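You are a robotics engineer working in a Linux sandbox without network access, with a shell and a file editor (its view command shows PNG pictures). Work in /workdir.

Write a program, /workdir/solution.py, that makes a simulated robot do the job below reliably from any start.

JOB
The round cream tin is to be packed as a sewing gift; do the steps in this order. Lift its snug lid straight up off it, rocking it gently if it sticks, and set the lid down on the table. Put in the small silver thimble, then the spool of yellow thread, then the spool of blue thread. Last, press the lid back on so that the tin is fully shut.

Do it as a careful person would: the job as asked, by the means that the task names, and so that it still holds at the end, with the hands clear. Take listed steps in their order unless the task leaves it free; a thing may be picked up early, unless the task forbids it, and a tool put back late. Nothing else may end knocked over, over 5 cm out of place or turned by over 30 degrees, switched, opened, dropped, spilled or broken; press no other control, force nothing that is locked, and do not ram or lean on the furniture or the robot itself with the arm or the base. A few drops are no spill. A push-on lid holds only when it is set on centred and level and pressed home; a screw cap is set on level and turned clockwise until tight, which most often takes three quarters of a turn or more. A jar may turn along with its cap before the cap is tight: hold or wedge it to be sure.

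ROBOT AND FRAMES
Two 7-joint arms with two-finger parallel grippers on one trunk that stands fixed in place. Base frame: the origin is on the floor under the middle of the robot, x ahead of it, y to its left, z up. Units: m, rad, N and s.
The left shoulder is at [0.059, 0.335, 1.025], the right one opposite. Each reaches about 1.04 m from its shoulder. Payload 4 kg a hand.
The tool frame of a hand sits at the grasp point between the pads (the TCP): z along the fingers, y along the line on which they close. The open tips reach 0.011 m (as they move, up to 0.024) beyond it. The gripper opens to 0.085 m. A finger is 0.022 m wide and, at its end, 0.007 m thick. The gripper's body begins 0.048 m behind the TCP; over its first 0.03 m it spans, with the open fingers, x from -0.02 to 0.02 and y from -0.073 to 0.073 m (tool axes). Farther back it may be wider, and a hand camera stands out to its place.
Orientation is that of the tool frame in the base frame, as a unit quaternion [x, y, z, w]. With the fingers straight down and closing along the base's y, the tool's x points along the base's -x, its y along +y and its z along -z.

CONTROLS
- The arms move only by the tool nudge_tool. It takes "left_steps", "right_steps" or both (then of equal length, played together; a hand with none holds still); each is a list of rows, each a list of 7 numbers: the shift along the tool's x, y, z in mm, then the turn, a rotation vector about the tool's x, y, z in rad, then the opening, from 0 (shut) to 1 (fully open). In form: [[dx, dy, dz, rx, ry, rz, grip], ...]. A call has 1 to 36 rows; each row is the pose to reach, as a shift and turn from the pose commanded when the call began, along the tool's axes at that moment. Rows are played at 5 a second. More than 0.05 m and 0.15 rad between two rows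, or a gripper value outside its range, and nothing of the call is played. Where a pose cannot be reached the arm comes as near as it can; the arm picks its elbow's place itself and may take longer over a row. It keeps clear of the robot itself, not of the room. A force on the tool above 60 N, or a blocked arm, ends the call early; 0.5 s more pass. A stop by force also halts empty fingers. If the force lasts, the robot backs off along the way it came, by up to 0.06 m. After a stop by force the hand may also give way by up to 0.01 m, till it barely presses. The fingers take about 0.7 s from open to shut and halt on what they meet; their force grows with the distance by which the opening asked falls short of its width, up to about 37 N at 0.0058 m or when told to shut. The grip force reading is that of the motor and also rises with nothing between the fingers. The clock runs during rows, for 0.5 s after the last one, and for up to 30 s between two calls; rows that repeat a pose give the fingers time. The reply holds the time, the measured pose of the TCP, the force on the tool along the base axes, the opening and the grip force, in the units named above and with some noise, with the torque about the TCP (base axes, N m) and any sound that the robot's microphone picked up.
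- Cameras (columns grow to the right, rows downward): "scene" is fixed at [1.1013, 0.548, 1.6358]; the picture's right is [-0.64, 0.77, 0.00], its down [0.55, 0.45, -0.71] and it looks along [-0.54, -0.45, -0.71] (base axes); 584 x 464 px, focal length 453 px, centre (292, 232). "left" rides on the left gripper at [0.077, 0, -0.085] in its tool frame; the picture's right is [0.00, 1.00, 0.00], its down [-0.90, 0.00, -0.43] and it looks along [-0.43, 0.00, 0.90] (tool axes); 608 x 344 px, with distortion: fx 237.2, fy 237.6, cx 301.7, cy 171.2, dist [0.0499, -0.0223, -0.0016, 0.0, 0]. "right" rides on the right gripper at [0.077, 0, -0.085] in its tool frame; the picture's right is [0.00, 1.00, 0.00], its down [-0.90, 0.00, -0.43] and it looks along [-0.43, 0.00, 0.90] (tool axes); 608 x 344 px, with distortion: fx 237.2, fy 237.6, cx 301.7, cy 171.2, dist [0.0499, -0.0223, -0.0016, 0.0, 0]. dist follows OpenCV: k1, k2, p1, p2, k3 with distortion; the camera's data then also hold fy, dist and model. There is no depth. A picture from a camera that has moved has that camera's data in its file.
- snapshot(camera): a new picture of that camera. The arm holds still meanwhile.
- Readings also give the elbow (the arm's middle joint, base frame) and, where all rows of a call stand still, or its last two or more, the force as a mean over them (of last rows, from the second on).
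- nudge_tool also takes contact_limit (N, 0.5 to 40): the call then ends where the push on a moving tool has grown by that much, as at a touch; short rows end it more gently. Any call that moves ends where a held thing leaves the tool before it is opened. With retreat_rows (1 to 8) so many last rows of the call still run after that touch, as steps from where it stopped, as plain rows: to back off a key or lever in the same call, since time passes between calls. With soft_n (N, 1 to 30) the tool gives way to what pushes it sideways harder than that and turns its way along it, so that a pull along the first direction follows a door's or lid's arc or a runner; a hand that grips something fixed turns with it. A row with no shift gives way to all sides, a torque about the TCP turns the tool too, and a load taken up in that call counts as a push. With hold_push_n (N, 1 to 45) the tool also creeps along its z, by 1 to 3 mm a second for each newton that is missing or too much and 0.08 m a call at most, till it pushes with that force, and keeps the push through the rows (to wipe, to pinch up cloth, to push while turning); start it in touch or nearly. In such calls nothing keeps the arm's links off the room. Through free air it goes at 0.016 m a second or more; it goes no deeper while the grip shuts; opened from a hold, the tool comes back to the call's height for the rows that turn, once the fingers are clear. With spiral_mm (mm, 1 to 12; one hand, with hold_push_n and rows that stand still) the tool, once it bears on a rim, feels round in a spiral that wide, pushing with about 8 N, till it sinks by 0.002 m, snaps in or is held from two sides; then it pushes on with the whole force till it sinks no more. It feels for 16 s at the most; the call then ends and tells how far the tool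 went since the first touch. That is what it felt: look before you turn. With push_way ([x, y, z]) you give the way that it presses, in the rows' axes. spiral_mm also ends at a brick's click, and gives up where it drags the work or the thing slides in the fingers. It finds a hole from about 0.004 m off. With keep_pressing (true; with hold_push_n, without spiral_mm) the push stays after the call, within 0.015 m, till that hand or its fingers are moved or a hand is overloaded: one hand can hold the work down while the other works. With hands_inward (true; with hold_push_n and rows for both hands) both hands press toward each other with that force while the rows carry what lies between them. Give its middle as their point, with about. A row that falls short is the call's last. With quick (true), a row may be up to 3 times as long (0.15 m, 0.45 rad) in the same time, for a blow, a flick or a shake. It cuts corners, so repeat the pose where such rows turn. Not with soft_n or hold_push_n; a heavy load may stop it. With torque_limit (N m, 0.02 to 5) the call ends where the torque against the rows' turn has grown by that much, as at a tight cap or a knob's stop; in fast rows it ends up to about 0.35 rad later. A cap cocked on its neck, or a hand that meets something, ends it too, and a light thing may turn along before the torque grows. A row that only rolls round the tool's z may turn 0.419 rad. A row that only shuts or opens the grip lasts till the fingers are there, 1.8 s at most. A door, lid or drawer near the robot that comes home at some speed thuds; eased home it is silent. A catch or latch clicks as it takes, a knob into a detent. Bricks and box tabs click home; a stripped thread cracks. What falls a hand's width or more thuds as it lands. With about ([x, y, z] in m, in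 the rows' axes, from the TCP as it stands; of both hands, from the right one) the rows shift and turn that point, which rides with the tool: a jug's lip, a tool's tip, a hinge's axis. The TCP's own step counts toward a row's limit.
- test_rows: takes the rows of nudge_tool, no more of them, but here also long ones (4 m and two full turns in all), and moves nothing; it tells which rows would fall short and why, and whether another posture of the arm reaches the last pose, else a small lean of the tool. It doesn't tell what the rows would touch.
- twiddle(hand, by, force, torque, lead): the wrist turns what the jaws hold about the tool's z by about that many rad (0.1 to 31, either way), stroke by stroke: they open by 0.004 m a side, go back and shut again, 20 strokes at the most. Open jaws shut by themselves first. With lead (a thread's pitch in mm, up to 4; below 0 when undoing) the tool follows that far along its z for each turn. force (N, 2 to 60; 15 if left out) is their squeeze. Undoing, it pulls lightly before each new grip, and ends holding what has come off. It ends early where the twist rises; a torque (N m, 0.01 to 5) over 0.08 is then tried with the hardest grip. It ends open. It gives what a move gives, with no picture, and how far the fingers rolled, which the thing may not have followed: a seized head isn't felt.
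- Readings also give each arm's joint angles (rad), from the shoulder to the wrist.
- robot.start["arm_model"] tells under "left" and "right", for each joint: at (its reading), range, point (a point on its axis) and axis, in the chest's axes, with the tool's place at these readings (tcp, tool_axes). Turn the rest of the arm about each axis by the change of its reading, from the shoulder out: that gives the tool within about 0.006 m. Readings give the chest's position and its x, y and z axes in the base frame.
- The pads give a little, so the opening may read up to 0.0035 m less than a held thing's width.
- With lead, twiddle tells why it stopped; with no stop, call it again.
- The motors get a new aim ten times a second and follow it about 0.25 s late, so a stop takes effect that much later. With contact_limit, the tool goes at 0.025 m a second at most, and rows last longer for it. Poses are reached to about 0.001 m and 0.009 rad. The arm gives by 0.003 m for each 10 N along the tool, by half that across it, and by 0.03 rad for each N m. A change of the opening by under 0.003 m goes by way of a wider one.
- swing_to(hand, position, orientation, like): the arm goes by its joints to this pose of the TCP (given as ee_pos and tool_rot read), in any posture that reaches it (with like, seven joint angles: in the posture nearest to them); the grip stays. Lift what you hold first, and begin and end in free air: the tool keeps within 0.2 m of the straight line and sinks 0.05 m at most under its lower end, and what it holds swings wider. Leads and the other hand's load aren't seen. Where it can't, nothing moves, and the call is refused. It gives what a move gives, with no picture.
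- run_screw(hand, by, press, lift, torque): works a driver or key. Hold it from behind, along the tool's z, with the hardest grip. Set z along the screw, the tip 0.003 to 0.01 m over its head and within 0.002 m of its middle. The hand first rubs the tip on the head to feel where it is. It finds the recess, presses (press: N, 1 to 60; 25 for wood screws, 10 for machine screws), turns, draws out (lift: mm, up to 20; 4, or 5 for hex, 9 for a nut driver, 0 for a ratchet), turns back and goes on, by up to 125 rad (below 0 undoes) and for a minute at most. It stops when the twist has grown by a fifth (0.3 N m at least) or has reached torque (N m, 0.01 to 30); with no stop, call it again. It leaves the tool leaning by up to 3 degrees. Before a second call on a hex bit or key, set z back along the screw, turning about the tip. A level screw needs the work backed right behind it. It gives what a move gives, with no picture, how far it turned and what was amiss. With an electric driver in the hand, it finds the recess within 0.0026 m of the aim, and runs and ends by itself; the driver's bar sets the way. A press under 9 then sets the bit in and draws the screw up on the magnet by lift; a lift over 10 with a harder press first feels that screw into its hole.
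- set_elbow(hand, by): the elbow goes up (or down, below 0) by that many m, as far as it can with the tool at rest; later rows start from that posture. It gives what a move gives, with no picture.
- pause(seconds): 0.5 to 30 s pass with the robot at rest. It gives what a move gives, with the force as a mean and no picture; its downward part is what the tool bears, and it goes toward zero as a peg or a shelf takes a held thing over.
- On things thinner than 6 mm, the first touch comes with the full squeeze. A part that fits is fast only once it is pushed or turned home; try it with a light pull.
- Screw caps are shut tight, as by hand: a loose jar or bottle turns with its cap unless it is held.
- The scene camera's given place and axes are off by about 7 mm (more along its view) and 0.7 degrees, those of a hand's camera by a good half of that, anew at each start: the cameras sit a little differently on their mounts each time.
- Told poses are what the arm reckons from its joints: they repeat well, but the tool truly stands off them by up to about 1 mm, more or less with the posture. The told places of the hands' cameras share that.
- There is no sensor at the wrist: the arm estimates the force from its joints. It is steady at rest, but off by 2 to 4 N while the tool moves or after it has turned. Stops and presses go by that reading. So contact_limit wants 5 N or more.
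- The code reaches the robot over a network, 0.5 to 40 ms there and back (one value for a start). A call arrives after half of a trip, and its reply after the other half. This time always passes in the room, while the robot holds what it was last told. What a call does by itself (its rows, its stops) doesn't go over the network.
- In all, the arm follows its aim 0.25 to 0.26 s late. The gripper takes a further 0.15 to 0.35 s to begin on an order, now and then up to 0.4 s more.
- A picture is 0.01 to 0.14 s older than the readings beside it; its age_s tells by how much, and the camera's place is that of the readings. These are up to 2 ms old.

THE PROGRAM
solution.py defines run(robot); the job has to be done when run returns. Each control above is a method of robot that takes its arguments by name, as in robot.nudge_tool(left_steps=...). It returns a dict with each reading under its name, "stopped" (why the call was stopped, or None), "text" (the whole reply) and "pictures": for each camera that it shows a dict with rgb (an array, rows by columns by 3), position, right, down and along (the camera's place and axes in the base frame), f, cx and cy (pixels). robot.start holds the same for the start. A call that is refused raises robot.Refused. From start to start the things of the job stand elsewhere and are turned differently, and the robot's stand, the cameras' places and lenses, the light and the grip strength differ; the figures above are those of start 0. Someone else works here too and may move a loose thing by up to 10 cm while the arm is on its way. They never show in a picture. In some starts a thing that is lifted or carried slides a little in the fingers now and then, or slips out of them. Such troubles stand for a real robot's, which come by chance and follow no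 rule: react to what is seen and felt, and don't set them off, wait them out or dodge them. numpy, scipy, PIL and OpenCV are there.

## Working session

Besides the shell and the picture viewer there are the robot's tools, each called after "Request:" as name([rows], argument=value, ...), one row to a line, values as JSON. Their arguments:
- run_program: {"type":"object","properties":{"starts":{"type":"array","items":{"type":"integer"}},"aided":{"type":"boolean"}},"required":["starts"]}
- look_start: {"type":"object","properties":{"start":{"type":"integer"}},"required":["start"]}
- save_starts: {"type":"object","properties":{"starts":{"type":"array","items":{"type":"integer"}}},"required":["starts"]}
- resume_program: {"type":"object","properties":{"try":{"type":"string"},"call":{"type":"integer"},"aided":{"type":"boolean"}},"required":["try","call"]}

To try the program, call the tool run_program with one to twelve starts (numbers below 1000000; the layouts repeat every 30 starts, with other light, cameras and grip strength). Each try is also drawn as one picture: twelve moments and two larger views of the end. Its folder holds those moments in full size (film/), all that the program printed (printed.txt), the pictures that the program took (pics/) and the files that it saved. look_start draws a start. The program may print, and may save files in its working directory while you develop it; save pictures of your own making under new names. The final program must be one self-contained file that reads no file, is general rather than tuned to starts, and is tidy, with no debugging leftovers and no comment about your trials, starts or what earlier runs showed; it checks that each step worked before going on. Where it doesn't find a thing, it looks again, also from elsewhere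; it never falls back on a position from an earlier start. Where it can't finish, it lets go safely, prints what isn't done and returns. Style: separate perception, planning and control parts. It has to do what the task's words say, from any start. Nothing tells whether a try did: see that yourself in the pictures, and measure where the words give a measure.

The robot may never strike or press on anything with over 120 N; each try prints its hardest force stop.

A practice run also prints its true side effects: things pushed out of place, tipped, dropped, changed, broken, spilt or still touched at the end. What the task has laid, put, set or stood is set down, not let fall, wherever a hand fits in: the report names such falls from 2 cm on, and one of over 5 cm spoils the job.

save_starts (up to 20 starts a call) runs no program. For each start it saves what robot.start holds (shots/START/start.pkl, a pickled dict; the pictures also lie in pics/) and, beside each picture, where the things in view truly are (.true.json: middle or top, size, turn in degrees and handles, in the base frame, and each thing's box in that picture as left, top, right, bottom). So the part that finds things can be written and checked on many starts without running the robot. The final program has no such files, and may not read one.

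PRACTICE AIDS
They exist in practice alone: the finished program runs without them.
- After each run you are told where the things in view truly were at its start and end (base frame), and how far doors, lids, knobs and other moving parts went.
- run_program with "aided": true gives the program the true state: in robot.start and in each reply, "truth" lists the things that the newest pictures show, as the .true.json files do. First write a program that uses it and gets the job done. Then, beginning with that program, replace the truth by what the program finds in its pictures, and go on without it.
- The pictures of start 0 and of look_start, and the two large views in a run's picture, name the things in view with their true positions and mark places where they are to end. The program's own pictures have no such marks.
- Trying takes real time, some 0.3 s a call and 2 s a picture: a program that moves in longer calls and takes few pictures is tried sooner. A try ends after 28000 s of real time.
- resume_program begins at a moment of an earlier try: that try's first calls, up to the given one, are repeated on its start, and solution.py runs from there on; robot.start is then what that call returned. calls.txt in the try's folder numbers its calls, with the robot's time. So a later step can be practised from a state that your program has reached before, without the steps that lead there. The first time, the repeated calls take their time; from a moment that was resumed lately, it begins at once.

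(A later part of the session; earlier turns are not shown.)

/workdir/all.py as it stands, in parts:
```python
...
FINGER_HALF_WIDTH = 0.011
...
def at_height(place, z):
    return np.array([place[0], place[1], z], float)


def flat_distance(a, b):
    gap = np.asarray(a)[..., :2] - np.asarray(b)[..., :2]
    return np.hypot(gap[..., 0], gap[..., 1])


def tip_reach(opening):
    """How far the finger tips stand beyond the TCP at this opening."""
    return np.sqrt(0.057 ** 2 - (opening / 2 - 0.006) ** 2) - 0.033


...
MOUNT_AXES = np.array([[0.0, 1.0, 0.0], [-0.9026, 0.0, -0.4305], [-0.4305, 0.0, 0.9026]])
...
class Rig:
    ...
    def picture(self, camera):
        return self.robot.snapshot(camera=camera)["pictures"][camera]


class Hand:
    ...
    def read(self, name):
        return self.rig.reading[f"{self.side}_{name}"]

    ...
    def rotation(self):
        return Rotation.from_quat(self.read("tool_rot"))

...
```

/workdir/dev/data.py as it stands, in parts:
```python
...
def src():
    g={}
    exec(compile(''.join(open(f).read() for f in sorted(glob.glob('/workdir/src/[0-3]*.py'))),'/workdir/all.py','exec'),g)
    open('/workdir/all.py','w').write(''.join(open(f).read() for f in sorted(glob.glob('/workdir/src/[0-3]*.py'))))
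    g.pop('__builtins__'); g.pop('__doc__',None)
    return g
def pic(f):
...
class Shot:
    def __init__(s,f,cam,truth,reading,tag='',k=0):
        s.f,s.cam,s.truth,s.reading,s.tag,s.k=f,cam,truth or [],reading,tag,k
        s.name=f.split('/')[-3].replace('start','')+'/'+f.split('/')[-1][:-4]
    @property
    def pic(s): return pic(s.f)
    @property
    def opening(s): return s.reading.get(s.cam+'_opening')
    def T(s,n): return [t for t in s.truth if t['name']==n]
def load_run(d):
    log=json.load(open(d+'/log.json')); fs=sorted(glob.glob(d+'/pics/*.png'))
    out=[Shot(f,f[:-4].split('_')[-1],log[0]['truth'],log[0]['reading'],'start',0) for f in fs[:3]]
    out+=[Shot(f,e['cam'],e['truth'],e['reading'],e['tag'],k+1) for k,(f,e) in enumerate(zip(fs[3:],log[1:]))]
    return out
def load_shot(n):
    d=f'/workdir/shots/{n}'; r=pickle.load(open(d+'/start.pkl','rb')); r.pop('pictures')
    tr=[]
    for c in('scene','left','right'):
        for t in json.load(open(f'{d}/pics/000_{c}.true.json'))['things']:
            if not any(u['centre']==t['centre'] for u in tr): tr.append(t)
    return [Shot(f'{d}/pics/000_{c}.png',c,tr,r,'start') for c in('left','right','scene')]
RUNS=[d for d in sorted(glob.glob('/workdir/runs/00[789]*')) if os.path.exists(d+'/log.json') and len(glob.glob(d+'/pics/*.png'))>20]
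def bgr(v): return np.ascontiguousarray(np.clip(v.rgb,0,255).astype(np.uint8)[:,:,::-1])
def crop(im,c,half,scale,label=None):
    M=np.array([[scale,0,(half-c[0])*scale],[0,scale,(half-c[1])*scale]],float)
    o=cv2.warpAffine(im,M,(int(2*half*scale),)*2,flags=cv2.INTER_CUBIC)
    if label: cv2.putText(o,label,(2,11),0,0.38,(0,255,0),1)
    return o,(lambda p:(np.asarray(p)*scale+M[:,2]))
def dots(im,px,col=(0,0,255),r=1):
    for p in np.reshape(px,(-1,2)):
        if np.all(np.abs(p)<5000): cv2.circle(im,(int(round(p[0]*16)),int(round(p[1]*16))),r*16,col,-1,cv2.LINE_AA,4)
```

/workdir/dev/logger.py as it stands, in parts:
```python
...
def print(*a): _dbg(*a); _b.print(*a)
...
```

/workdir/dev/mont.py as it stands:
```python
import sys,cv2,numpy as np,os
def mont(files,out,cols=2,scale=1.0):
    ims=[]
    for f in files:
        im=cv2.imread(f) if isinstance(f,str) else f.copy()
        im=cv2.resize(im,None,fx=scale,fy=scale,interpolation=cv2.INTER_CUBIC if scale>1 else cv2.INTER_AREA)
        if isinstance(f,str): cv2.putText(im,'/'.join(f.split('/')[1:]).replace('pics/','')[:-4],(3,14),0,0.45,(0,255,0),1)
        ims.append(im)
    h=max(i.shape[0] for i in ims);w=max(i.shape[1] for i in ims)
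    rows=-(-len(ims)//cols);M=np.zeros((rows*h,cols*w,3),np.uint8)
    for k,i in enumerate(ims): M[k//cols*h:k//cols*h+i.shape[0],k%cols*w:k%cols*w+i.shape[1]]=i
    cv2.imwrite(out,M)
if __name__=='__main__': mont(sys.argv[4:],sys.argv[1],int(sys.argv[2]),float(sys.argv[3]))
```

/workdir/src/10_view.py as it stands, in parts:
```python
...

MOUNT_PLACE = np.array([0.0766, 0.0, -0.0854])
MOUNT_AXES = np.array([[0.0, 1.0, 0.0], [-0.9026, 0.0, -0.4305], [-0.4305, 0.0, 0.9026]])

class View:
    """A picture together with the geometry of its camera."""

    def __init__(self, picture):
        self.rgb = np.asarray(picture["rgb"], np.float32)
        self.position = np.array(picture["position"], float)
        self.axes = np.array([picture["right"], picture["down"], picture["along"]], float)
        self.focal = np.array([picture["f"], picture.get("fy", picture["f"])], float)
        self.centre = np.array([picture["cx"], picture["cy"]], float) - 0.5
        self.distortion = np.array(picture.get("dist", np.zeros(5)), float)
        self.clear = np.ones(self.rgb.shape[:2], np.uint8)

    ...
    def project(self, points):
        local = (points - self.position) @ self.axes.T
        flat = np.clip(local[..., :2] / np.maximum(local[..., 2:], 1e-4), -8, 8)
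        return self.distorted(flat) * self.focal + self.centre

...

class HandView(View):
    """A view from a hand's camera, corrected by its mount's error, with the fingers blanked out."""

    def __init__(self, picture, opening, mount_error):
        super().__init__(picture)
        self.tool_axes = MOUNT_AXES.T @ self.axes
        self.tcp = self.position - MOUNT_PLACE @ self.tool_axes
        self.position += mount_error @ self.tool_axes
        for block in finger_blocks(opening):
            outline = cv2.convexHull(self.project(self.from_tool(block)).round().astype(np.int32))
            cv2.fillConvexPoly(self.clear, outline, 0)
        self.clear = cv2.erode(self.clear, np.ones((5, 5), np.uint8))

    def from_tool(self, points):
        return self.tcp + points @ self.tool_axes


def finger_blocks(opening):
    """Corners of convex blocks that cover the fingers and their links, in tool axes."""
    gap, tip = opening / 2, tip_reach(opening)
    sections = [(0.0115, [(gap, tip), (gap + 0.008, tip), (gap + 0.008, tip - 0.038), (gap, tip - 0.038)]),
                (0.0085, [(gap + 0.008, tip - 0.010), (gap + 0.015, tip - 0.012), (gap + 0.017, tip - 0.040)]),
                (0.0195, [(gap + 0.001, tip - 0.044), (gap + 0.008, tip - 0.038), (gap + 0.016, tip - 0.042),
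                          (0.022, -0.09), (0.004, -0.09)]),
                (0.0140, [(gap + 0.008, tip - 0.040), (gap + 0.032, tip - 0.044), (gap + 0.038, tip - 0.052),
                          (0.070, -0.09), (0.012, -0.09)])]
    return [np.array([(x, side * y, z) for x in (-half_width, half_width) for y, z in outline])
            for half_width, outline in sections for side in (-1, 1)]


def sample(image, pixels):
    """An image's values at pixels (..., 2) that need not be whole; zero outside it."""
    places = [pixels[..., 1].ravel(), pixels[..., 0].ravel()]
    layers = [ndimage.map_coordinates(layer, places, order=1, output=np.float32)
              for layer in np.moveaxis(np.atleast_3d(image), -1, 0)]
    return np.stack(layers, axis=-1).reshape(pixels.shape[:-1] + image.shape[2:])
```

View /workdir/v/a.png

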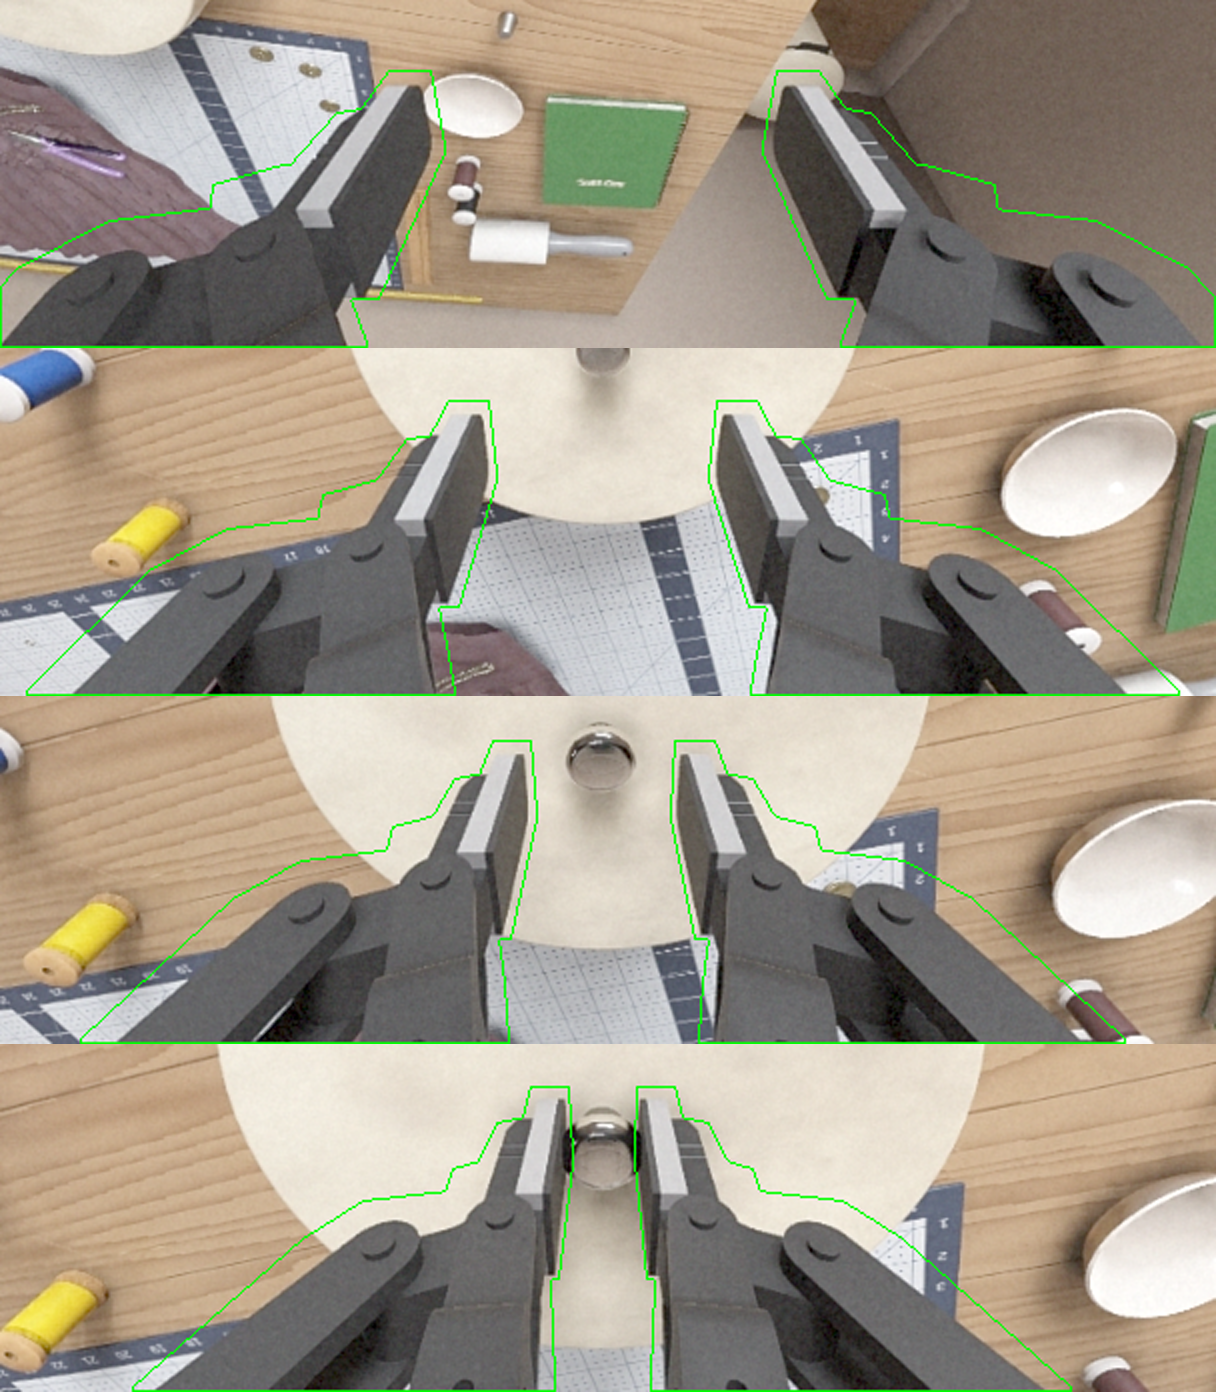

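```bash
cd /workdir; cat >> src/10_view.py <<'E'


def find_mount_error(picture, opening):
    """How far a hand's camera sits off its told place, from the light strips on the sides of the pads."""
    view = HandView(picture, opening, np.zeros(3))
    inner, outer = opening / 2 + 0.0012, opening / 2 + 0.0075
    rear = tip_reach(opening) - 0.0375
    lengthwise = rear + np.linspace(0.002, 0.024, 8)
    edges = ([(inner, z, 1, 0) for z in lengthwise] + [(outer, z, -1, 0) for z in lengthwise]
             + [(y, rear, 0, 1) for y in np.linspace(inner + 0.001, outer - 0.001, 8)])
    points = view.from_tool(np.array([(FINGER_HALF_WIDTH, side * y, z) for y, z, _, _ in edges for side in (-1, 1)]))
    inward = np.array([(0, side * y, z) for _, _, y, z in edges for side in (-1, 1)]) @ view.tool_axes
    lightness = cv2.GaussianBlur(view.rgb.min(axis=2), (0, 0), 0.8)

    def contrast(errors, step):
        shifted = points - (errors @ view.tool_axes)[..., None, :]
        light, dark = (sample(lightness, view.project(shifted + way * step * inward)) for way in (1, -1))
        return np.arcsinh((light - dark) / 8).mean(axis=-1)

    grid = 0.001 * np.mgrid[-10:11, -10:11, -10:11].reshape(3, -1).T
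    start = grid[np.argmax(contrast(grid, 0.001))]
    simplex = start + 0.0005 * np.eye(4, 3)
    return minimize(lambda error: -contrast(error, 0.0005), start, method="Nelder-Mead",
                    options={"initial_simplex": simplex, "xatol": 2e-5}).x
E
cat > src/11_round.py <<'E'


# =============================================================================
# Perception: tin and lid
# =============================================================================

CELL = 0.0025
WORK_AREA = np.stack(np.meshgrid(np.arange(0.15, 1.05, CELL), np.arange(-0.8, 0.8, CELL), indexing="ij"), axis=-1)


def level_points(flat, z):
    return np.concatenate([flat, np.full(flat.shape[:-1] + (1,), z)], axis=-1)


def from_above(view, image, area, z):
    """An image as it would look from straight above if all of it lay at height z, and where it is known."""
    pixels = view.project(level_points(area, z)).astype(np.float32)
    seen = cv2.remap(view.clear, pixels, None, cv2.INTER_NEAREST)
    return cv2.remap(image, pixels, None, cv2.INTER_LINEAR, borderMode=cv2.BORDER_REPLICATE), seen


def circle_votes(view, radius, z):
    """For each cell of the work area: the share of a level circle around it that runs along edges."""
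    image, seen = from_above(view, np.log(view.rgb + 25), WORK_AREA, z)
    gx, gy = np.gradient(cv2.GaussianBlur(image, (0, 0), 0.8), axis=(0, 1))
    weight = cv2.erode(seen, np.ones((3, 3), np.uint8)) / ((gx * gx + gy * gy).sum(axis=2) + 0.003)
    reach = int(radius / CELL) + 3
    x, y = np.mgrid[-reach:reach + 1, -reach:reach + 1]
    ring = np.exp(-(np.hypot(x, y) - radius / CELL) ** 2) * np.exp(2j * np.arctan2(y, x))
    ring /= np.abs(ring).sum()
    return (cv2.filter2D(weight * (gx * gx - gy * gy).sum(axis=2), -1, ring.real, borderType=cv2.BORDER_CONSTANT)
            + cv2.filter2D(weight * (2 * gx * gy).sum(axis=2), -1, ring.imag, borderType=cv2.BORDER_CONSTANT))


def find_circles(views, radius, z, count=3):
    """Rough centres of the level circles on which the views agree best, the likeliest first."""
    votes = [np.maximum(circle_votes(view, radius, z) - 0.1, 0) for view in views]
    agreed = sum(cv2.dilate(each, np.ones((17, 17), np.uint8)) + each for each in votes)
    centres = []
    while len(centres) < count and agreed.max() > 0.2:
        centre = WORK_AREA[np.unravel_index(np.argmax(agreed), agreed.shape)]
        centres.append((at_height(centre, z), agreed.max()))
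        agreed[flat_distance(WORK_AREA, centre) < radius] = 0
    return centres


def nearest_edges(view, points, outward, reach):
    """The sharpest colour step within reach (pixels) across an outline: pixels, ways across, and which are sound."""
    pixels = view.project(points)
    along = view.project(points + 0.0005 * outward) - pixels
    across = along[:, ::-1] * [1, -1] / (np.linalg.norm(along, axis=1, keepdims=True) + 1e-9)
    steps = np.arange(-reach - 2, reach + 2.01, 0.5)
    lines = pixels[:, None] + steps[:, None] * across[:, None]
    slope = 2 * np.linalg.norm(ndimage.gaussian_filter1d(sample(view.rgb, lines), 1.6, axis=1, order=1), axis=2)
    peak = 4 + np.argmax(slope[:, 4:-4], axis=1)
    before, top, after = (slope[np.arange(len(peak)), peak + step] for step in (-1, 0, 1))
    offset = steps[peak] + 0.25 * (after - before) / np.maximum(2 * top - before - after, 1e-6)
    seen = sample(view.clear, lines).min(axis=1) > 0.99
    return pixels + offset[:, None] * across, across, seen, seen & (top > 3) & (top >= np.maximum(before, after))


class Circle(NamedTuple):
    centre: np.ndarray
    slope: np.ndarray
    support: float


def fit_circle(view, centre, radius, free=2):
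    """Fit a circle to edges; free is how many of x, y, z and the two slopes may change."""
    angles = np.linspace(0, 2 * np.pi, 240, endpoint=False)
    spokes = radius * np.c_[np.cos(angles), np.sin(angles)]
    tangents = np.c_[-np.sin(angles), np.cos(angles), 0 * angles]

    def outline(values):
        values = np.r_[values, np.zeros(5 - free)]
        return centre + values[:3] + np.c_[spokes, spokes @ values[3:]]

    values = np.zeros(free)
    for reach in (12, 6, 3, 2):
        edges, across, seen, sound = nearest_edges(view, outline(values), tangents, reach)
        if sound.sum() < 30:
            return Circle(centre, np.zeros(2), 0.0)

        def misses(trial):
            return ((view.project(outline(trial)) - edges) * across).sum(axis=1)[sound]

        values = least_squares(misses, values, loss="cauchy", f_scale=reach / 5, x_scale=0.001).x
    support = (np.abs(misses(values)) < 1.0).sum() / max(seen.sum(), 100)
    values = np.r_[values, np.zeros(5 - free)]
    return Circle(centre + values[:3], values[3:], support)
E
cat > /tmp/t.py <<'E'
import sys,time; sys.path.insert(0,'dev')
from data import *
globals().update(src())
np.set_printoptions(precision=1,suppress=True,linewidth=200)
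for d in RUNS:
    sh=load_run(d)
    E={}
    for c in('left','right'):
        es=[find_mount_error(s.pic,s.opening) for s in sh if s.cam==c and s.opening>0.084]
        E[c]=es[0]; print(d[-12:],c,1000*es[0],1000*np.ptp(es,axis=0),end=' ')
    print()
    for s in sh:
        if s.tag.startswith('take_lid') and 0.03<s.opening<0.07:
            t=s.T('lid')[0]; c=at_height(t['centre'],t['foot_top_z'][0]+0.018)
            v=HandView(s.pic,s.opening,E[s.cam])
            f=fit_circle(v,c,0.101,3); f5=fit_circle(v,c,0.101,5); f0=fit_circle(HandView(s.pic,s.opening,np.zeros(3)),c,0.101,3)
            print('    ',s.name,1000*(f.centre-c),round(f.support,2),'5:',1000*(f5.centre-c),np.degrees(f5.slope),round(f5.support,2),'raw',1000*(f0.centre-c))
E
time python /tmp/t.py
```

```text
Traceback (most recent call last):
  File "/tmp/t.py", line 9, in <module>
    es=[find_mount_error(s.pic,s.opening) for s in sh if s.cam==c and s.opening>0.084]
        ~~~~~~~~~~~~~~~~^^^^^^^^^^^^^^^^^
  File "/workdir/all.py", line 175, in find_mount_error
    lightness = cv2.GaussianBlur(view.rgb.min(axis=2), (0, 0), 0.8)
                                 ~~~~~~~~~~~~^^^^^^^^
KeyError: '__builtins__'

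real	0m0.582s
user	0m0.586s
sys	0m0.082s
```

```bash
cd /workdir; python - <<'E'
s=open('dev/data.py').read()
s=s.replace("    g.pop('__builtins__'); g.pop('__doc__',None)\n    return g","    src.g=g\n    return {k:v for k,v in g.items() if not k.startswith('__')}")
open('dev/data.py','w').write(s)
E
time python /tmp/t.py
```

```text
s/007_start1 left [ 0.9 -0.7  1.4] [0.1 0.  0.1] s/007_start1 right [ 1.3 -1.7  4.5] [0.1 0.  0.1] 
     007_1/007_left [ 1.   0.5 -5.4] 1.0 5: [ 0.9  0.2 -5.4] [0.2 0.3] 1.0 raw [ 2.   0.9 -4. ]
     007_1/010_left [ 0.9  0.3 -4.4] 0.99 5: [ 0.7  0.  -4.4] [0.3 0.3] 0.99 raw [ 1.9  0.8 -3. ]
     007_1/112_left [ 0.4  1.5 -5.6] 1.0 5: [ 0.3  1.3 -5.8] [0.2 0.4] 1.0 raw [ 0.9  2.5 -4.2]
     007_1/114_left [ 0.6  0.8 -4.5] 1.0 5: [ 0.5  0.4 -4.7] [0.2 0.5] 1.0 raw [ 1.1  1.7 -3.1]
     007_1/120_right [0. 0. 0.] 0.0 5: [0. 0. 0.] [0. 0.] 0.0 raw [0. 0. 0.]
/007_start22 left [-0.2  3.1  5. ] [0.5 0.3 0.9] /007_start22 right [-1.8  2.3 -1.2] [6.4 4.1 5.5] 
     007_22/008_right [-0.   0.5 -6.9] 0.98 5: [ 0.   0.4 -6.8] [-0.1  0.2] 0.98 raw [-1.7 -1.8 -8.1]
     007_22/010_right [ 0.2  0.2 -6. ] 0.98 5: [ 0.2  0.1 -6. ] [0.  0.1] 0.98 raw [-1.5 -2.1 -7.2]
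/008_start13 left [ 1.1 -4.2 -2.5] [0.3 0.  0.5] /008_start13 right [-0.9  1.6  1.9] [0.1 0.  0.4] 
     008_13/007_left [ 0.3  1.2 -5.1] 1.0 5: [ 0.3  1.1 -5.1] [-0.   0.2] 1.0 raw [ 2.2  5.1 -7.6]
     008_13/009_left [ 0.7  1.2 -4.2] 1.0 5: [ 0.6  1.1 -4.2] [0.1 0.1] 1.0 raw [ 2.6  5.  -6.7]
     008_13/111_left [-0.6  1.5 -5.7] 1.0 5: [-0.6  1.4 -5.7] [0.  0.1] 1.0 raw [-0.3  5.8 -8.2]
     008_13/113_left [-0.2  1.6 -4.4] 1.0 5: [-0.3  1.5 -4.5] [0.2 0.1] 1.0 raw [ 0.   5.9 -6.9]
     008_13/119_right [0. 0. 0.] 0.0 5: [0. 0. 0.] [0. 0.] 0.0 raw [0. 0. 0.]
/008_start17 left [-3.2  1.7 -0.8] [0.1 0.  0.1] /008_start17 right [ 3.2  3.1 -5.4] [0.1 0.  0. ] 
     008_17/007_left [-0.8 -0.3 -5.6] 0.95 5: [-0.6 -0.2 -5.5] [-0.3 -0.1] 0.96 raw [-4.1 -1.6 -6.4]
     008_17/009_left [-0.7 -0.1 -4.8] 0.97 5: [-0.5 -0.  -4.7] [-0.2 -0.1] 0.97 raw [-4.  -1.4 -5.6]
     008_17/118_left [-0.7 -0.5 -6.1] 1.0 5: [-0.6 -0.4 -6. ] [-0.1 -0.1] 1.0 raw [-2.6 -3.6 -6.9]
     008_17/120_left [-0.3 -0.2 -4.5] 1.0 5: [-0.3 -0.1 -4.5] [-0.  -0.2] 1.0 raw [-2.2 -3.3 -5.3]
     008_17/126_right [0. 0. 0.] 0.0 5: [0. 0. 0.] [0. 0.] 0.0 raw [0. 0. 0.]
s/008_start2 left [-1.4  0.4  2.4] [0.1 0.  0.1] s/008_start2 right [ 4.9  5.5 -1.9] [0.1 0.1 0.1] 
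     008_2/007_left [-0.5  0.3 -5.8] 1.0 5: [-0.6  0.1 -5.9] [0.2 0.2] 1.0 raw [-1.9  0.3 -3.4]
     008_2/009_left [-0.6  0.1 -4.7] 1.0 5: [-0.7 -0.1 -4.7] [0.2 0.2] 1.0 raw [-2.   0.1 -2.3]
     008_2/111_left [-1.   0.7 -6.2] 1.0 5: [-1.   0.5 -6.3] [0.1 0.3] 1.0 raw [-2.2 -0.2 -3.8]
     008_2/113_left [-0.8  0.8 -4.5] 1.0 5: [-0.9  0.4 -4.6] [0.1 0.4] 1.0 raw [-2.  -0.1 -2.1]
     008_2/119_right [0. 0. 0.] 0.0 5: [0. 0. 0.] [0. 0.] 0.0 raw [0. 0. 0.]
/008_start21 left [1.4 2.8 3.1] [0.6 0.4 1.7] /008_start21 right [-1.4  2.4  2.3] [0.1 0.1 0.1] 
     008_21/007_left [ 2.4  1.2 -3.4] 0.98 5: [ 1.8  1.  -3.8] [0.9 0.3] 0.98 raw [ 2.4 -1.8 -0.2]
     008_21/009_left [ 2.1  0.9 -3.2] 0.89 5: [ 1.5  0.7 -3.3] [0.8 0.1] 0.98 raw [ 2.1 -2.1  0.1]
     008_21/113_left [ 2.5  1.9 -4. ] 1.0 5: [ 2.1  1.7 -4.5] [0.8 0.5] 1.0 raw [ 3.5 -0.8 -0.7]
     008_21/115_left [ 2.   1.4 -3.2] 0.85 5: [ 1.5  0.9 -3.3] [0.8 0.4] 1.0 raw [ 3.  -1.5  0. ]
     008_21/121_right [0. 0. 0.] 0.0 5: [0. 0. 0.] [0. 0.] 0.0 raw [0. 0. 0.]
/008_start22 left [-0.2  3.1  5. ] [0.5 0.3 0.9] /008_start22 right [-1.8  2.3 -1.2] [0. 0. 0.] 
     008_22/008_right [-0.1  0.8 -7.1] 0.98 5: [-0.   0.7 -7.1] [-0.1  0.2] 0.98 raw [-1.8 -1.5 -8.3]
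     008_22/010_right [ 0.1  0.5 -6. ] 0.99 5: [ 0.1  0.4 -5.9] [0.  0.1] 0.99 raw [-1.6 -1.8 -7.2]
     008_22/115_right [-0.3  0.2 -7.7] 1.0 5: [-0.2  0.2 -7.6] [-0.  0.] 1.0 raw [-2.9 -1.  -8.9]
     008_22/117_right [ 0.1 -0.1 -6. ] 1.0 5: [ 0.1 -0.1 -6.1] [-0. -0.] 1.0 raw [-2.5 -1.3 -7.3]
     008_22/123_left [0. 0. 0.] 0.0 5: [0. 0. 0.] [0. 0.] 0.0 raw [0. 0. 0.]
s/008_start3 left [ 1.6  1.  -1.6] [0.  0.1 0.6] s/008_start3 right [ 6.5 -0.2 -6.6] [0.  0.  0.1] 
     008_3/007_right [ 0.5  1.8 -6.3] 0.98 5: [ 0.3  1.2 -6.5] [0.4 0.8] 0.99 raw [  6.9   3.2 -12.9]
     008_3/009_right [ 0.5  1.3 -6. ] 0.9 5: [ 0.3  0.7 -6. ] [0.5 0.7] 0.97 raw [-3.3 -3.3 -4.5]
     008_3/110_right [ 1.3  1.5 -7.1] 1.0 5: [ 1.   1.2 -7.4] [0.6 0.5] 1.0 raw [  7.6  -0.5 -13.6]
     008_3/112_right [ 1.3  0.2 -5.6] 0.98 5: [ 0.9 -0.1 -5.9] [0.5 0.5] 1.0 raw [ 0.5 -2.3 -7.2]
     008_3/118_left [0. 0. 0.] 0.0 5: [0. 0. 0.] [0. 0.] 0.0 raw [0. 0. 0.]
s/008_start4 left [-5.3  1.3  4.6] [0.  0.  0.1] s/008_start4 right [ 0.4  0.8 -1.8] [0.1 0.  0.3] 
     008_4/008_left [ 0.  -0.7 -4.2] 1.0 5: [-0.1 -0.6 -4.3] [ 0.1 -0.1] 1.0 raw [-5.5 -0.6  0.4]
     008_4/010_left [ 0.1 -0.7 -3.2] 0.99 5: [-0.  -0.6 -3.3] [ 0.1 -0.1] 1.0 raw [-5.4 -0.6  1.4]
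     008_4/107_left [ 0.2 -0.4 -4.7] 1.0 5: [ 0.1 -0.4 -4.8] [ 0.2 -0.1] 1.0 raw [-4.9 -2.3 -0.1]
     008_4/110_left [ 0.3 -0.5 -3.3] 1.0 5: [ 0.  -0.4 -3.4] [ 0.3 -0.1] 1.0 raw [-4.9 -2.3  1.3]
     008_4/116_right [0. 0. 0.] 0.0 5: [0. 0. 0.] [0. 0.] 0.0 raw [0. 0. 0.]
s/008_start5 left [ 3.5 -1.6 -0.7] [0.2 0.  0.2] s/008_start5 right [-2.4  1.  -0.3] [0.  0.  0.5] 
     008_5/007_left [ 0.4  0.2 -4.2] 1.0 5: [ 0.2 -0.  -4.3] [0.5 0.3] 1.0 raw [ 4.1  1.1 -4.8]
     008_5/009_left [-0.2  0.6 -3.8] 0.99 5: [-0.5  0.2 -3.9] [0.4 0.4] 0.99 raw [ 3.5  1.5 -4.4]
     008_5/111_left [-0.1  0.8 -4.9] 1.0 5: [-0.2  0.4 -5.2] [0.3 0.6] 1.0 raw [ 2.6  3.6 -5.5]
     008_5/113_left [ 0.3  1.  -2.9] 1.0 5: [ 0.2  0.5 -3.2] [0.3 0.6] 1.0 raw [ 2.9  3.8 -3.6]
     008_5/119_right [0. 0. 0.] 0.0 5: [0. 0. 0.] [0. 0.] 0.0 raw [0. 0. 0.]
/009_start15 left [ 0.2  0.8 -2.6] [0.1 0.  0.1] /009_start15 right [ 3.8 -0.5 -9.3] [0.1 0.  0.1] 
     009_15/009_right [  3.2  -0.1 -10.4] 0.97 5: [  2.9  -0.1 -10.7] [0.6 0.2] 0.98 raw [-3.8  3.4 -9.2]
     009_15/011_right [ 3.5 -0.1 -9.4] 0.95 5: [ 3.2 -0.1 -9.5] [0.8 0.2] 0.91 raw [-2.3 -4.   0.8]
     009_15/113_right [  2.7  -1.6 -10.4] 1.0 5: [  2.6  -1.5 -10.6] [ 0.3 -0.3] 1.0 raw [  6.1  -3.  -19.7]
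     009_15/115_right [ 2.8 -1.5 -9.2] 1.0 5: [ 2.7 -1.2 -9.3] [ 0.4 -0.4] 1.0 raw [ 0.7 -1.4  1.5]
     009_15/121_left [0. 0. 0.] 0.0 5: [0. 0. 0.] [0. 0.] 0.0 raw [0. 0. 0.]
/009_start16 left [-1.4 -1.3 -0.9] [0.1 0.  0.2] /009_start16 right [2.4 2.4 0. ] [0.1 0.  0.4] 
     009_16/010_right [ 1.2 -0.7 -6.2] 0.92 5: [ 0.8 -0.6 -6.6] [0.8 0. ] 0.99 raw [ 4.4 -1.8 -6.2]
     009_16/012_right [ 0.9 -0.6 -5.6] 0.84 5: [ 0.3 -0.4 -5.7] [1.2 0.1] 0.97 raw [ 4.2 -1.7 -5.6]
     009_16/114_right [-0.1 -1.7 -6.9] 0.98 5: [-0.3 -1.5 -7.3] [ 0.5 -0.3] 0.98 raw [ 2.1 -4.2 -6.9]
     009_16/116_right [ 0.  -1.  -5.5] 0.99 5: [-0.2 -0.7 -5.6] [ 0.5 -0.3] 0.99 raw [ 2.3 -3.5 -5.5]
     009_16/122_left [0. 0. 0.] 0.0 5: [0. 0. 0.] [0. 0.] 0.0 raw [0. 0. 0.]
/009_start17 left [-3.2  1.7 -0.8] [0.1 0.  0.2] /009_start17 right [ 3.2  3.1 -5.4] [0. 0. 0.] 
     009_17/009_left [-1.4 -0.2 -5.8] 0.98 5: [-1.1 -0.2 -5.6] [-0.4 -0. ] 0.99 raw [-4.7 -1.6 -6.6]
     009_17/012_left [-0.9 -0.1 -4.8] 0.97 5: [-0.6 -0.1 -4.8] [-0.3 -0. ] 0.98 raw [-4.2 -1.4 -5.6]
     009_17/114_left [-1.1 -0.9 -6.2] 1.0 5: [-1.1 -0.8 -6.1] [-0.  -0.2] 1.0 raw [-3. -4. -7.]
     009_17/116_left [-0.8 -0.5 -5.1] 1.0 5: [-0.8 -0.3 -5.1] [-0.  -0.2] 1.0 raw [-2.7 -3.6 -5.9]
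     009_17/122_right [0. 0. 0.] 0.0 5: [0. 0. 0.] [0. 0.] 0.0 raw [0. 0. 0.]
s/009_start2 left [-1.4  0.4  2.4] [0.1 0.  0.1] s/009_start2 right [ 4.9  5.5 -1.9] [0.1 0.1 0.1] 
     009_2/007_left [-0.5  0.3 -5.8] 1.0 5: [-0.6  0.1 -5.9] [0.2 0.2] 1.0 raw [-1.9  0.3 -3.4]
     009_2/009_left [-0.6  0.1 -4.7] 1.0 5: [-0.7 -0.1 -4.7] [0.2 0.2] 1.0 raw [-2.   0.1 -2.3]
     009_2/111_left [-0.3  0.5 -6.1] 1.0 5: [-0.3  0.3 -6.2] [0.1 0.4] 1.0 raw [-1.4 -0.4 -3.7]
     009_2/113_left [-0.4  0.9 -4.8] 1.0 5: [-0.5  0.6 -4.9] [0.2 0.3] 1.0 raw [-1.5 -0.  -2.4]
     009_2/119_right [0. 0. 0.] 0.0 5: [0. 0. 0.] [0. 0.] 0.0 raw [0. 0. 0.]
/009_start23 left [ 0.  -0.3  5.6] [0.1 0.  0.1] /009_start23 right [ 2.8 -0.1  6.2] [0.1 0.  0. ] 
     009_23/010_left [ 1.5  1.3 -4.6] 1.0 5: [ 1.2  1.1 -4.8] [0.6 0.2] 1.0 raw [1.6 1.6 1. ]
     009_23/012_left [ 1.5  1.3 -3.9] 0.94 5: [ 1.   1.1 -4. ] [0.6 0.2] 0.98 raw [1.6 1.6 1.7]
     009_23/114_left [ 0.9  2.8 -5.4] 1.0 5: [ 0.7  2.5 -5.7] [0.4 0.5] 1.0 raw [0.8 3.1 0.2]
     009_23/116_left [ 0.9  2.5 -4.1] 1.0 5: [ 0.6  2.  -4.2] [0.5 0.6] 1.0 raw [0.8 2.8 1.4]
     009_23/122_right [0. 0. 0.] 0.0 5: [0. 0. 0.] [0. 0.] 0.0 raw [0. 0. 0.]
/009_start26 left [-0.3 -0.4 -2.7] [0.2 0.  0.3] /009_start26 right [ 0.6 -1.  -0.8] [0.1 0.1 0.3] 
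     009_26/007_left [-0.1  0.1 -3.3] 0.96 5: [-0.2 -0.3 -3.2] [0.1 0.5] 0.96 raw [-0.3  0.5 -6. ]
     009_26/009_left [ 0.2 -0.4 -3.2] 0.99 5: [-0.1 -0.7 -3.4] [0.3 0.3] 1.0 raw [-0.1  0.1 -6. ]
     009_26/111_left [ 0.5  0.2 -4.6] 1.0 5: [ 0.5 -0.2 -4.7] [-0.   0.6] 1.0 raw [ 0.1  0.5 -7.4]
     009_26/113_left [ 0.8  0.1 -3.6] 1.0 5: [ 0.6 -0.3 -3.8] [0.3 0.5] 1.0 raw [ 0.4  0.5 -6.4]
     009_26/119_right [0. 0. 0.] 0.0 5: [0. 0. 0.] [0. 0.] 0.0 raw [0. 0. 0.]
/009_start34 left [ 0.6 -2.1 -2. ] [0.  0.  0.3] /009_start34 right [ 1.1 -0.3 -0.4] [0.1 0.1 0.1] 
     009_34/009_left [-0.  -1.2 -5.1] 1.0 5: [-0.  -1.1 -5.1] [-0.  -0.2] 1.0 raw [ 1.   0.6 -7.1]
     009_34/011_left [ 0.4 -0.3 -4.1] 1.0 5: [ 0.4 -0.2 -4.2] [ 0.1 -0.2] 0.99 raw [ 1.5  1.5 -6.1]
     009_34/121_left [-0.3 -1.  -6.1] 1.0 5: [-0.3 -0.9 -6.1] [ 0.  -0.2] 1.0 raw [-0.   1.1 -8.1]
     009_34/123_left [ 0.4 -0.4 -4.2] 1.0 5: [ 0.2 -0.2 -4.3] [ 0.2 -0.2] 1.0 raw [ 0.7  1.7 -6.2]
     009_34/129_right [0. 0. 0.] 0.0 5: [0. 0. 0.] [0. 0.] 0.0 raw [0. 0. 0.]
s/009_start5 left [ 3.5 -1.6 -0.7] [0.1 0.1 0.3] s/009_start5 right [-2.4  1.  -0.3] [0.  0.  0.6] 
     009_5/007_left [ 1.2  0.9 -4.5] 1.0 5: [ 1.   0.6 -4.6] [0.5 0.3] 1.0 raw [ 5.   1.7 -5.1]
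     009_5/009_left [-0.1  0.8 -3.6] 0.99 5: [-0.3  0.4 -3.7] [0.4 0.4] 1.0 raw [ 3.7  1.7 -4.3]
     009_5/111_left [-0.6  1.1 -5. ] 1.0 5: [-0.7  0.8 -5.3] [0.3 0.6] 1.0 raw [ 2.   3.9 -5.6]
     009_5/113_left [-0.4  1.2 -3.5] 1.0 5: [-0.5  0.7 -3.7] [0.3 0.6] 1.0 raw [ 2.2  4.  -4.1]
     009_5/119_right [0. 0. 0.] 0.0 5: [0. 0. 0.] [0. 0.] 0.0 raw [0. 0. 0.]
real	0m18.620s
user	0m16.563s
sys	0m1.726s
```

```bash
cd /workdir; cat > /tmp/t.py <<'E'
import sys,time; sys.path.insert(0,'dev')
from data import *
globals().update(src())
np.set_printoptions(precision=1,suppress=True,linewidth=200)
ims=[]
for d,c,k in (('009_start15','right',0),('008_start21','left',0),('007_start22','right',-1),('009_start2','left',0),('009_start23','left',0)):
    s=[s for s in load_run('runs/'+d) if s.cam==c and s.opening>0.084][k]
    e=find_mount_error(s.pic,s.opening); v=HandView(s.pic,s.opening,e); im=(255*(bgr(v)/255.)**0.7).astype(np.uint8); print(s.name,1000*e)
    g=s.opening/2;t=tip_reach(s.opening)
    for sd in(-1,1):
        P=v.project(v.from_tool(np.array([(x,sd*(g+y),t+z) for y in(.0012,.0075) for x,z in((.011,0),(.011,-.0375),(.0065,-.0375),(-.011,-.0375))])))
        o,f=crop(im,P[:2].mean(0)+[sd*6,12],55,2.7,s.name); dots(o,f(P)); ims.append(o)
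mont(ims,'v/a.png',4,1)
E
time python /tmp/t.py
```

```text
009_15/000_right [ 3.8 -0.5 -9.3]
008_21/000_left [1.4 2.8 3.1]
007_22/063_right [-1.9  2.2 -1. ]
009_2/000_left [-1.4  0.4  2.4]
009_23/000_left [ 0.  -0.3  5.6]
real	0m1.050s
user	0m1.079s
sys	0m0.142s
```

View /workdir/v/a.png

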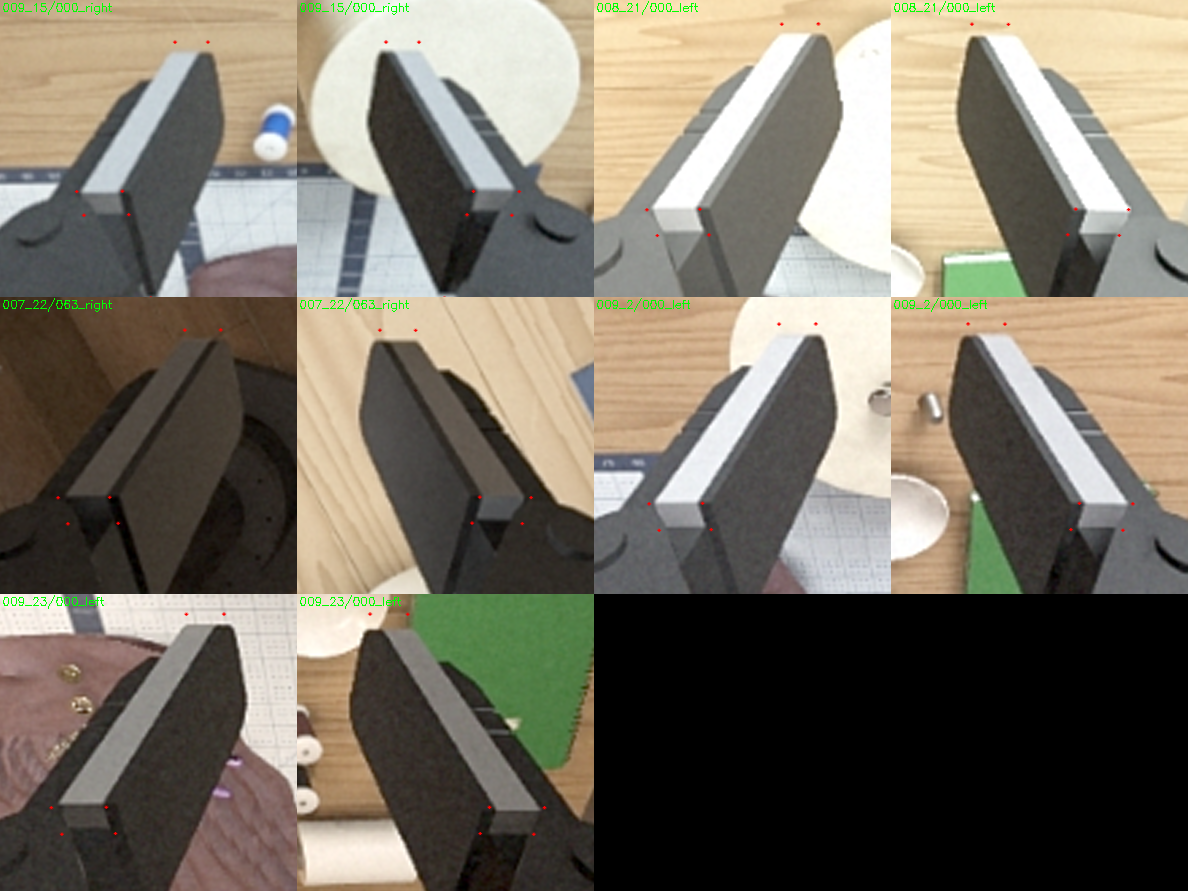

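```bash
cd /workdir; cat > /tmp/t.py <<'E'
import sys,time; sys.path.insert(0,'dev')
from data import *
globals().update(src())
np.set_printoptions(precision=1,suppress=True,linewidth=200)
A={'left':[],'right':[]}
for n in range(40):
    for s in load_shot(n)[:2]:
        p=s.pic; r=Rotation.from_quat(s.reading[s.cam+'_tool_rot'])
        A[s.cam].append(np.r_[1000*r.inv().apply(np.array(p['position'])-s.reading[s.cam+'_ee_pos']),p['f'],p['cx'],p['cy'],1000*s.opening,1000*find_mount_error(p,s.opening)@MOUNT_AXES.T])
for c in A:
    a=np.array(A[c]); print(c,a.mean(0),a.std(0),a.min(0),a.max(0),a[15],sep='\n  ')
for s in load_run('runs/009_start15'):
    if s.cam=='right' and s.k in(0,2,4,5,11,23,24,30,42): print(s.name,s.opening,1000*find_mount_error(s.pic,s.opening))
E
time python /tmp/t.py
```

```text
left
  [ 76.8   0.1 -85.3 237.2 301.7 171.2  85.2  -0.3  -0.6  -1. ]
  [0.4 0.4 0.2 0.  0.  0.  0.1 3.  2.6 4.2]
  [ 76.   -0.6 -85.8 237.2 301.7 171.2  85.1 -10.1 -10.6  -9.6]
  [ 77.7   1.  -84.8 237.2 301.7 171.2  85.3   6.    3.3  11.7]
  [ 77.   -0.1 -85.8 237.2 301.7 171.2  85.3   0.8   1.   -2.5]
right
  [ 76.9   0.  -83.8 237.2 301.7 171.2  85.2   0.6  -0.9  -2. ]
  [0.6 0.5 0.6 0.  0.  0.  0.1 2.  2.2 4.1]
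  [ 74.4  -0.9 -84.4 237.2 301.7 171.2  85.1  -3.6  -5.2 -10. ]
  [ 77.7   0.9 -80.4 237.2 301.7 171.2  85.3   5.5   3.3   9.3]
  [ 74.4  -0.1 -80.4 237.2 301.7 171.2  85.3  -0.5   0.6 -10. ]
009_15/000_right 0.0853 [ 3.8 -0.5 -9.3]
009_15/006_right 0.0853 [ 3.7 -0.5 -9.2]
009_15/009_right 0.0603 [ 3.8 -0.5 -9.3]
009_15/011_right 0.04 [ 3.7 -0.4 -9.4]
009_15/029_right 0.0452 [ 4.1 -0.4 -9.6]
009_15/061_right 0.0601 [ 3.7 -0.5 -9.1]
009_15/079_right 0.0369 [-11.1   3.6   9.8]
009_15/110_right 0.0853 [ 3.7 -0.5 -9.2]
real	0m10.126s
user	0m8.763s
sys	0m1.301s
```

```bash
cd /workdir; python - <<'E'
s=open('src/10_view.py').read()
a=s.index('MOUNT_PLACE = '); b=s.index('class View:')
s=s[:a]+'\n'+s[b:]
a=s.index('class HandView'); b=s.index('def finger_blocks')
s=s[:a]+'''class Tool(NamedTuple):
    """A hand as its readings give it."""
    tcp: np.ndarray
    rotation: Rotation
    opening: float

    def to_base(self, points):
        return self.tcp + self.rotation.apply(points)


def hand_view(picture, tool, mount_error):
    """The view of a hand's camera, corrected by its mount's error, with the fingers blanked out."""
    view = View(picture, mount_error)
    for block in finger_blocks(tool.opening):
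        outline = cv2.convexHull(view.project(tool.to_base(block)).round().astype(np.int32))
        cv2.fillConvexPoly(view.clear, outline, 0)
    view.clear = cv2.erode(view.clear, np.ones((5, 5), np.uint8))
    return view


'''+s[b:]
s=s.replace('''    def __init__(self, picture):
        self.rgb = np.asarray(picture["rgb"], np.float32)
        self.position = np.array(picture["position"], float)
        self.axes = np.array([picture["right"], picture["down"], picture["along"]], float)
''','''    def __init__(self, picture, mount_error=(0.0, 0.0, 0.0, 0.0)):
        """mount_error: the camera's shift along its own axes, then its roll."""
        axes = np.array([picture["right"], picture["down"], picture["along"]], float)
        self.rgb = np.asarray(picture["rgb"], np.float32)
        self.position = picture["position"] + mount_error[:3] @ axes
        self.axes = Rotation.from_rotvec(mount_error[3] * axes[2]).apply(axes)
''')
a=s.index('def find_mount_error')
s=s[:a]+'''STRIP = [0.0012, 0.0066, 0.0375, 0.011]


def find_mount_error(picture, tool):
    """How a hand's camera sits off its told place, from the light strips on the sides of the pads."""
    inner, outer = tool.opening / 2 + STRIP[0], tool.opening / 2 + STRIP[1]
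    rear = tip_reach(tool.opening) - STRIP[2]
    lengthwise = rear + np.linspace(0.002, 0.022, 8)
    edges = ([(inner, z, 1, 0) for z in lengthwise] + [(outer, z, -1, 0) for z in lengthwise]
             + [(y, rear, 0, 1) for y in np.linspace(inner + 0.001, outer - 0.001, 8)])
    points = tool.to_base([(STRIP[3], side * y, z) for y, z, _, _ in edges for side in (-1, 1)])
    inward = tool.rotation.apply([(0, side * y, z) for _, _, y, z in edges for side in (-1, 1)])
    view = View(picture)
    lightness = cv2.GaussianBlur(view.rgb.min(axis=2), (0, 0), 0.8)

    def contrast(shifts, roll, step):
        unroll = Rotation.from_rotvec(roll * view.axes[2]).as_matrix()
        offsets = points - view.position - (shifts @ view.axes)[..., None, :]
        light, dark = (sample(lightness, view.project(view.position + (offsets + way * inward) @ unroll))
                       for way in (step, -step))
        return np.arcsinh((light - dark) / 8).mean(axis=-1)

    grid = 0.001 * np.mgrid[-14:15, -14:15, -22:23:2].reshape(3, -1).T
    start = np.r_[grid[np.argmax(contrast(grid, 0.0, 0.001))], 0.0]
    simplex = start + np.eye(5, 4) * [0.0005, 0.0005, 0.001, 0.01]
    res = minimize(lambda error: -contrast(error[:3], error[3], 0.0005), start, method="Nelder-Mead",
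                    options={"initial_simplex": simplex, "xatol": 5e-5})
    find_mount_error.f = -res.fun
    return res.x
'''
open('src/10_view.py','w').write(s)
s=open('dev/data.py').read()
s=s.replace("    def T(s,n)",'''    @property
    def tool(s): g=src.g; return g['Tool'](np.array(s.reading[s.cam+'_ee_pos']),g['Rotation'].from_quat(s.reading[s.cam+'_tool_rot']),s.opening)
    @property
    def view(s):
        g=src.g
        if s.cam=='scene': return g['View'](s.pic)
        if s.first.f not in MOUNT: MOUNT[s.first.f]=g['find_mount_error'](s.first.pic,s.first.tool)
        return g['hand_view'](s.pic,s.tool,MOUNT[s.first.f])
    def T(s,n)''')
s=s.replace("def load_run(d):","MOUNT={}\ndef link(out):\n    for s in out: s.first=[u for u in out if u.cam==s.cam][0]\n    return out\ndef load_run(d):").replace("    return out\ndef load_shot","    return link(out)\ndef load_shot").replace("return [Shot(f'{d}/pics/000_{c}.png',c,tr,r,'start') for c in('left','right','scene')]","return link([Shot(f'{d}/pics/000_{c}.png',c,tr,r,'start') for c in('left','right','scene')])")
open('dev/data.py','w').write(s)
E
cat > /tmp/t.py <<'E'
import sys,time; sys.path.insert(0,'dev')
from data import *
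globals().update(src())
np.set_printoptions(precision=2,suppress=True,linewidth=200)
S=[s for n in range(0,40,3) for s in load_shot(n)[:2]]
for o in (.0062,.0064,.0066,.0068,.007):
    STRIP[1]=o; F=[];E=[]
    for s in S: E.append(find_mount_error(s.pic,s.tool)); F.append(find_mount_error.f)
    print(o,np.mean(F),np.min(F),1000*np.mean(E,0),1000*np.std(E,0))
E
time python /tmp/t.py
```

```text
0.0062 3.088349069867815 2.7366855144500732 [ 0.31  0.48 -0.77  1.61] [2.5  2.   5.84 4.7 ]
0.0064 3.093605169228145 2.7361128330230713 [ 0.3   0.41 -0.95  1.44] [2.5  2.   5.86 4.62]
0.0066 3.090893932751247 2.7124013900756836 [ 0.25  0.34 -1.16  0.68] [2.49 2.   5.87 5.21]
0.0068 3.050065577030182 2.671156644821167 [ 0.28  0.26 -1.33  1.15] [2.51 2.01 5.9  4.41]
0.007 3.0013628942625865 2.6099417209625244 [ 0.31  0.17 -1.5   1.39] [2.51 2.01 5.91 4.38]
real	0m29.847s
user	0m27.103s
sys	0m2.615s
```

```bash
cd /workdir; sed -i 's/STRIP = \[0.0012, 0.0066/STRIP = [0.0012, 0.0065/' src/10_view.py; cat > /tmp/t.py <<'E'
import sys,time; sys.path.insert(0,'dev')
from data import *
globals().update(src())
np.set_printoptions(precision=2,suppress=True,linewidth=200)
S=[s for d in RUNS for s in load_run(d) if s.tag.startswith('take_lid') and s.opening<0.07 and s.T('lid')]
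V=[s.view for s in S]
for R in(0.098,0.0985,0.099):
  out={}
  for s,v in zip(S,V):
    t=s.T('lid')[0]; c=at_height(t['centre'],t['foot_top_z'][0]+0.018)
    if flat_distance(c,s.tool.tcp)>0.03: continue
    f=fit_circle(v,c,R,5); r=s.tool.rotation.inv()
    out.setdefault(round(s.opening,2),[]).append(np.r_[1000*r.apply(f.centre-c),np.degrees(r.apply(np.r_[f.slope,0]))[:2],f.support])
  for k,a in out.items(): a=np.array(a); print(R,k,len(a),a.mean(0),a.std(0),np.abs(a-a.mean(0)).max(0))
E
time python /tmp/t.py
```

```text
0.098 0.06 35 [ 1.14 -0.02  0.01 -0.23  0.19  0.99] [0.59 0.62 0.64 0.3  0.18 0.01] [1.56 1.56 1.27 0.62 0.43 0.04]
0.098 0.04 35 [ 1.12 -0.1   0.76 -0.3   0.15  0.99] [0.38 0.61 0.48 0.3  0.17 0.02] [0.85 1.8  1.25 0.73 0.31 0.07]
0.098 0.02 35 [ 1.12 -0.05  1.05 -0.29  0.11  0.99] [0.32 0.54 0.38 0.28 0.18 0.01] [0.94 1.61 1.03 0.57 0.32 0.05]
0.0985 0.06 35 [ 0.76 -0.03  0.99 -0.23  0.19  0.99] [0.59 0.62 0.59 0.3  0.18 0.01] [1.49 1.59 1.38 0.62 0.43 0.04]
0.0985 0.04 35 [ 0.74 -0.1   1.43 -0.3   0.15  0.99] [0.38 0.61 0.48 0.3  0.17 0.02] [0.85 1.83 1.25 0.73 0.31 0.07]
0.0985 0.02 35 [ 0.73 -0.05  1.62 -0.29  0.11  0.99] [0.31 0.54 0.39 0.28 0.18 0.01] [0.95 1.63 1.03 0.57 0.32 0.05]
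0.099 0.06 35 [ 0.38 -0.03  1.98 -0.23  0.19  0.99] [0.59 0.63 0.55 0.3  0.18 0.01] [1.41 1.62 1.49 0.62 0.43 0.04]
0.099 0.04 35 [ 0.36 -0.1   2.1  -0.3   0.15  0.99] [0.38 0.62 0.49 0.3  0.17 0.02] [0.85 1.86 1.25 0.73 0.31 0.07]
0.099 0.02 35 [ 0.35 -0.05  2.19 -0.29  0.11  0.99] [0.31 0.54 0.39 0.28 0.18 0.01] [0.96 1.65 1.03 0.57 0.32 0.05]
real	0m14.774s
user	0m13.695s
sys	0m1.037s
```

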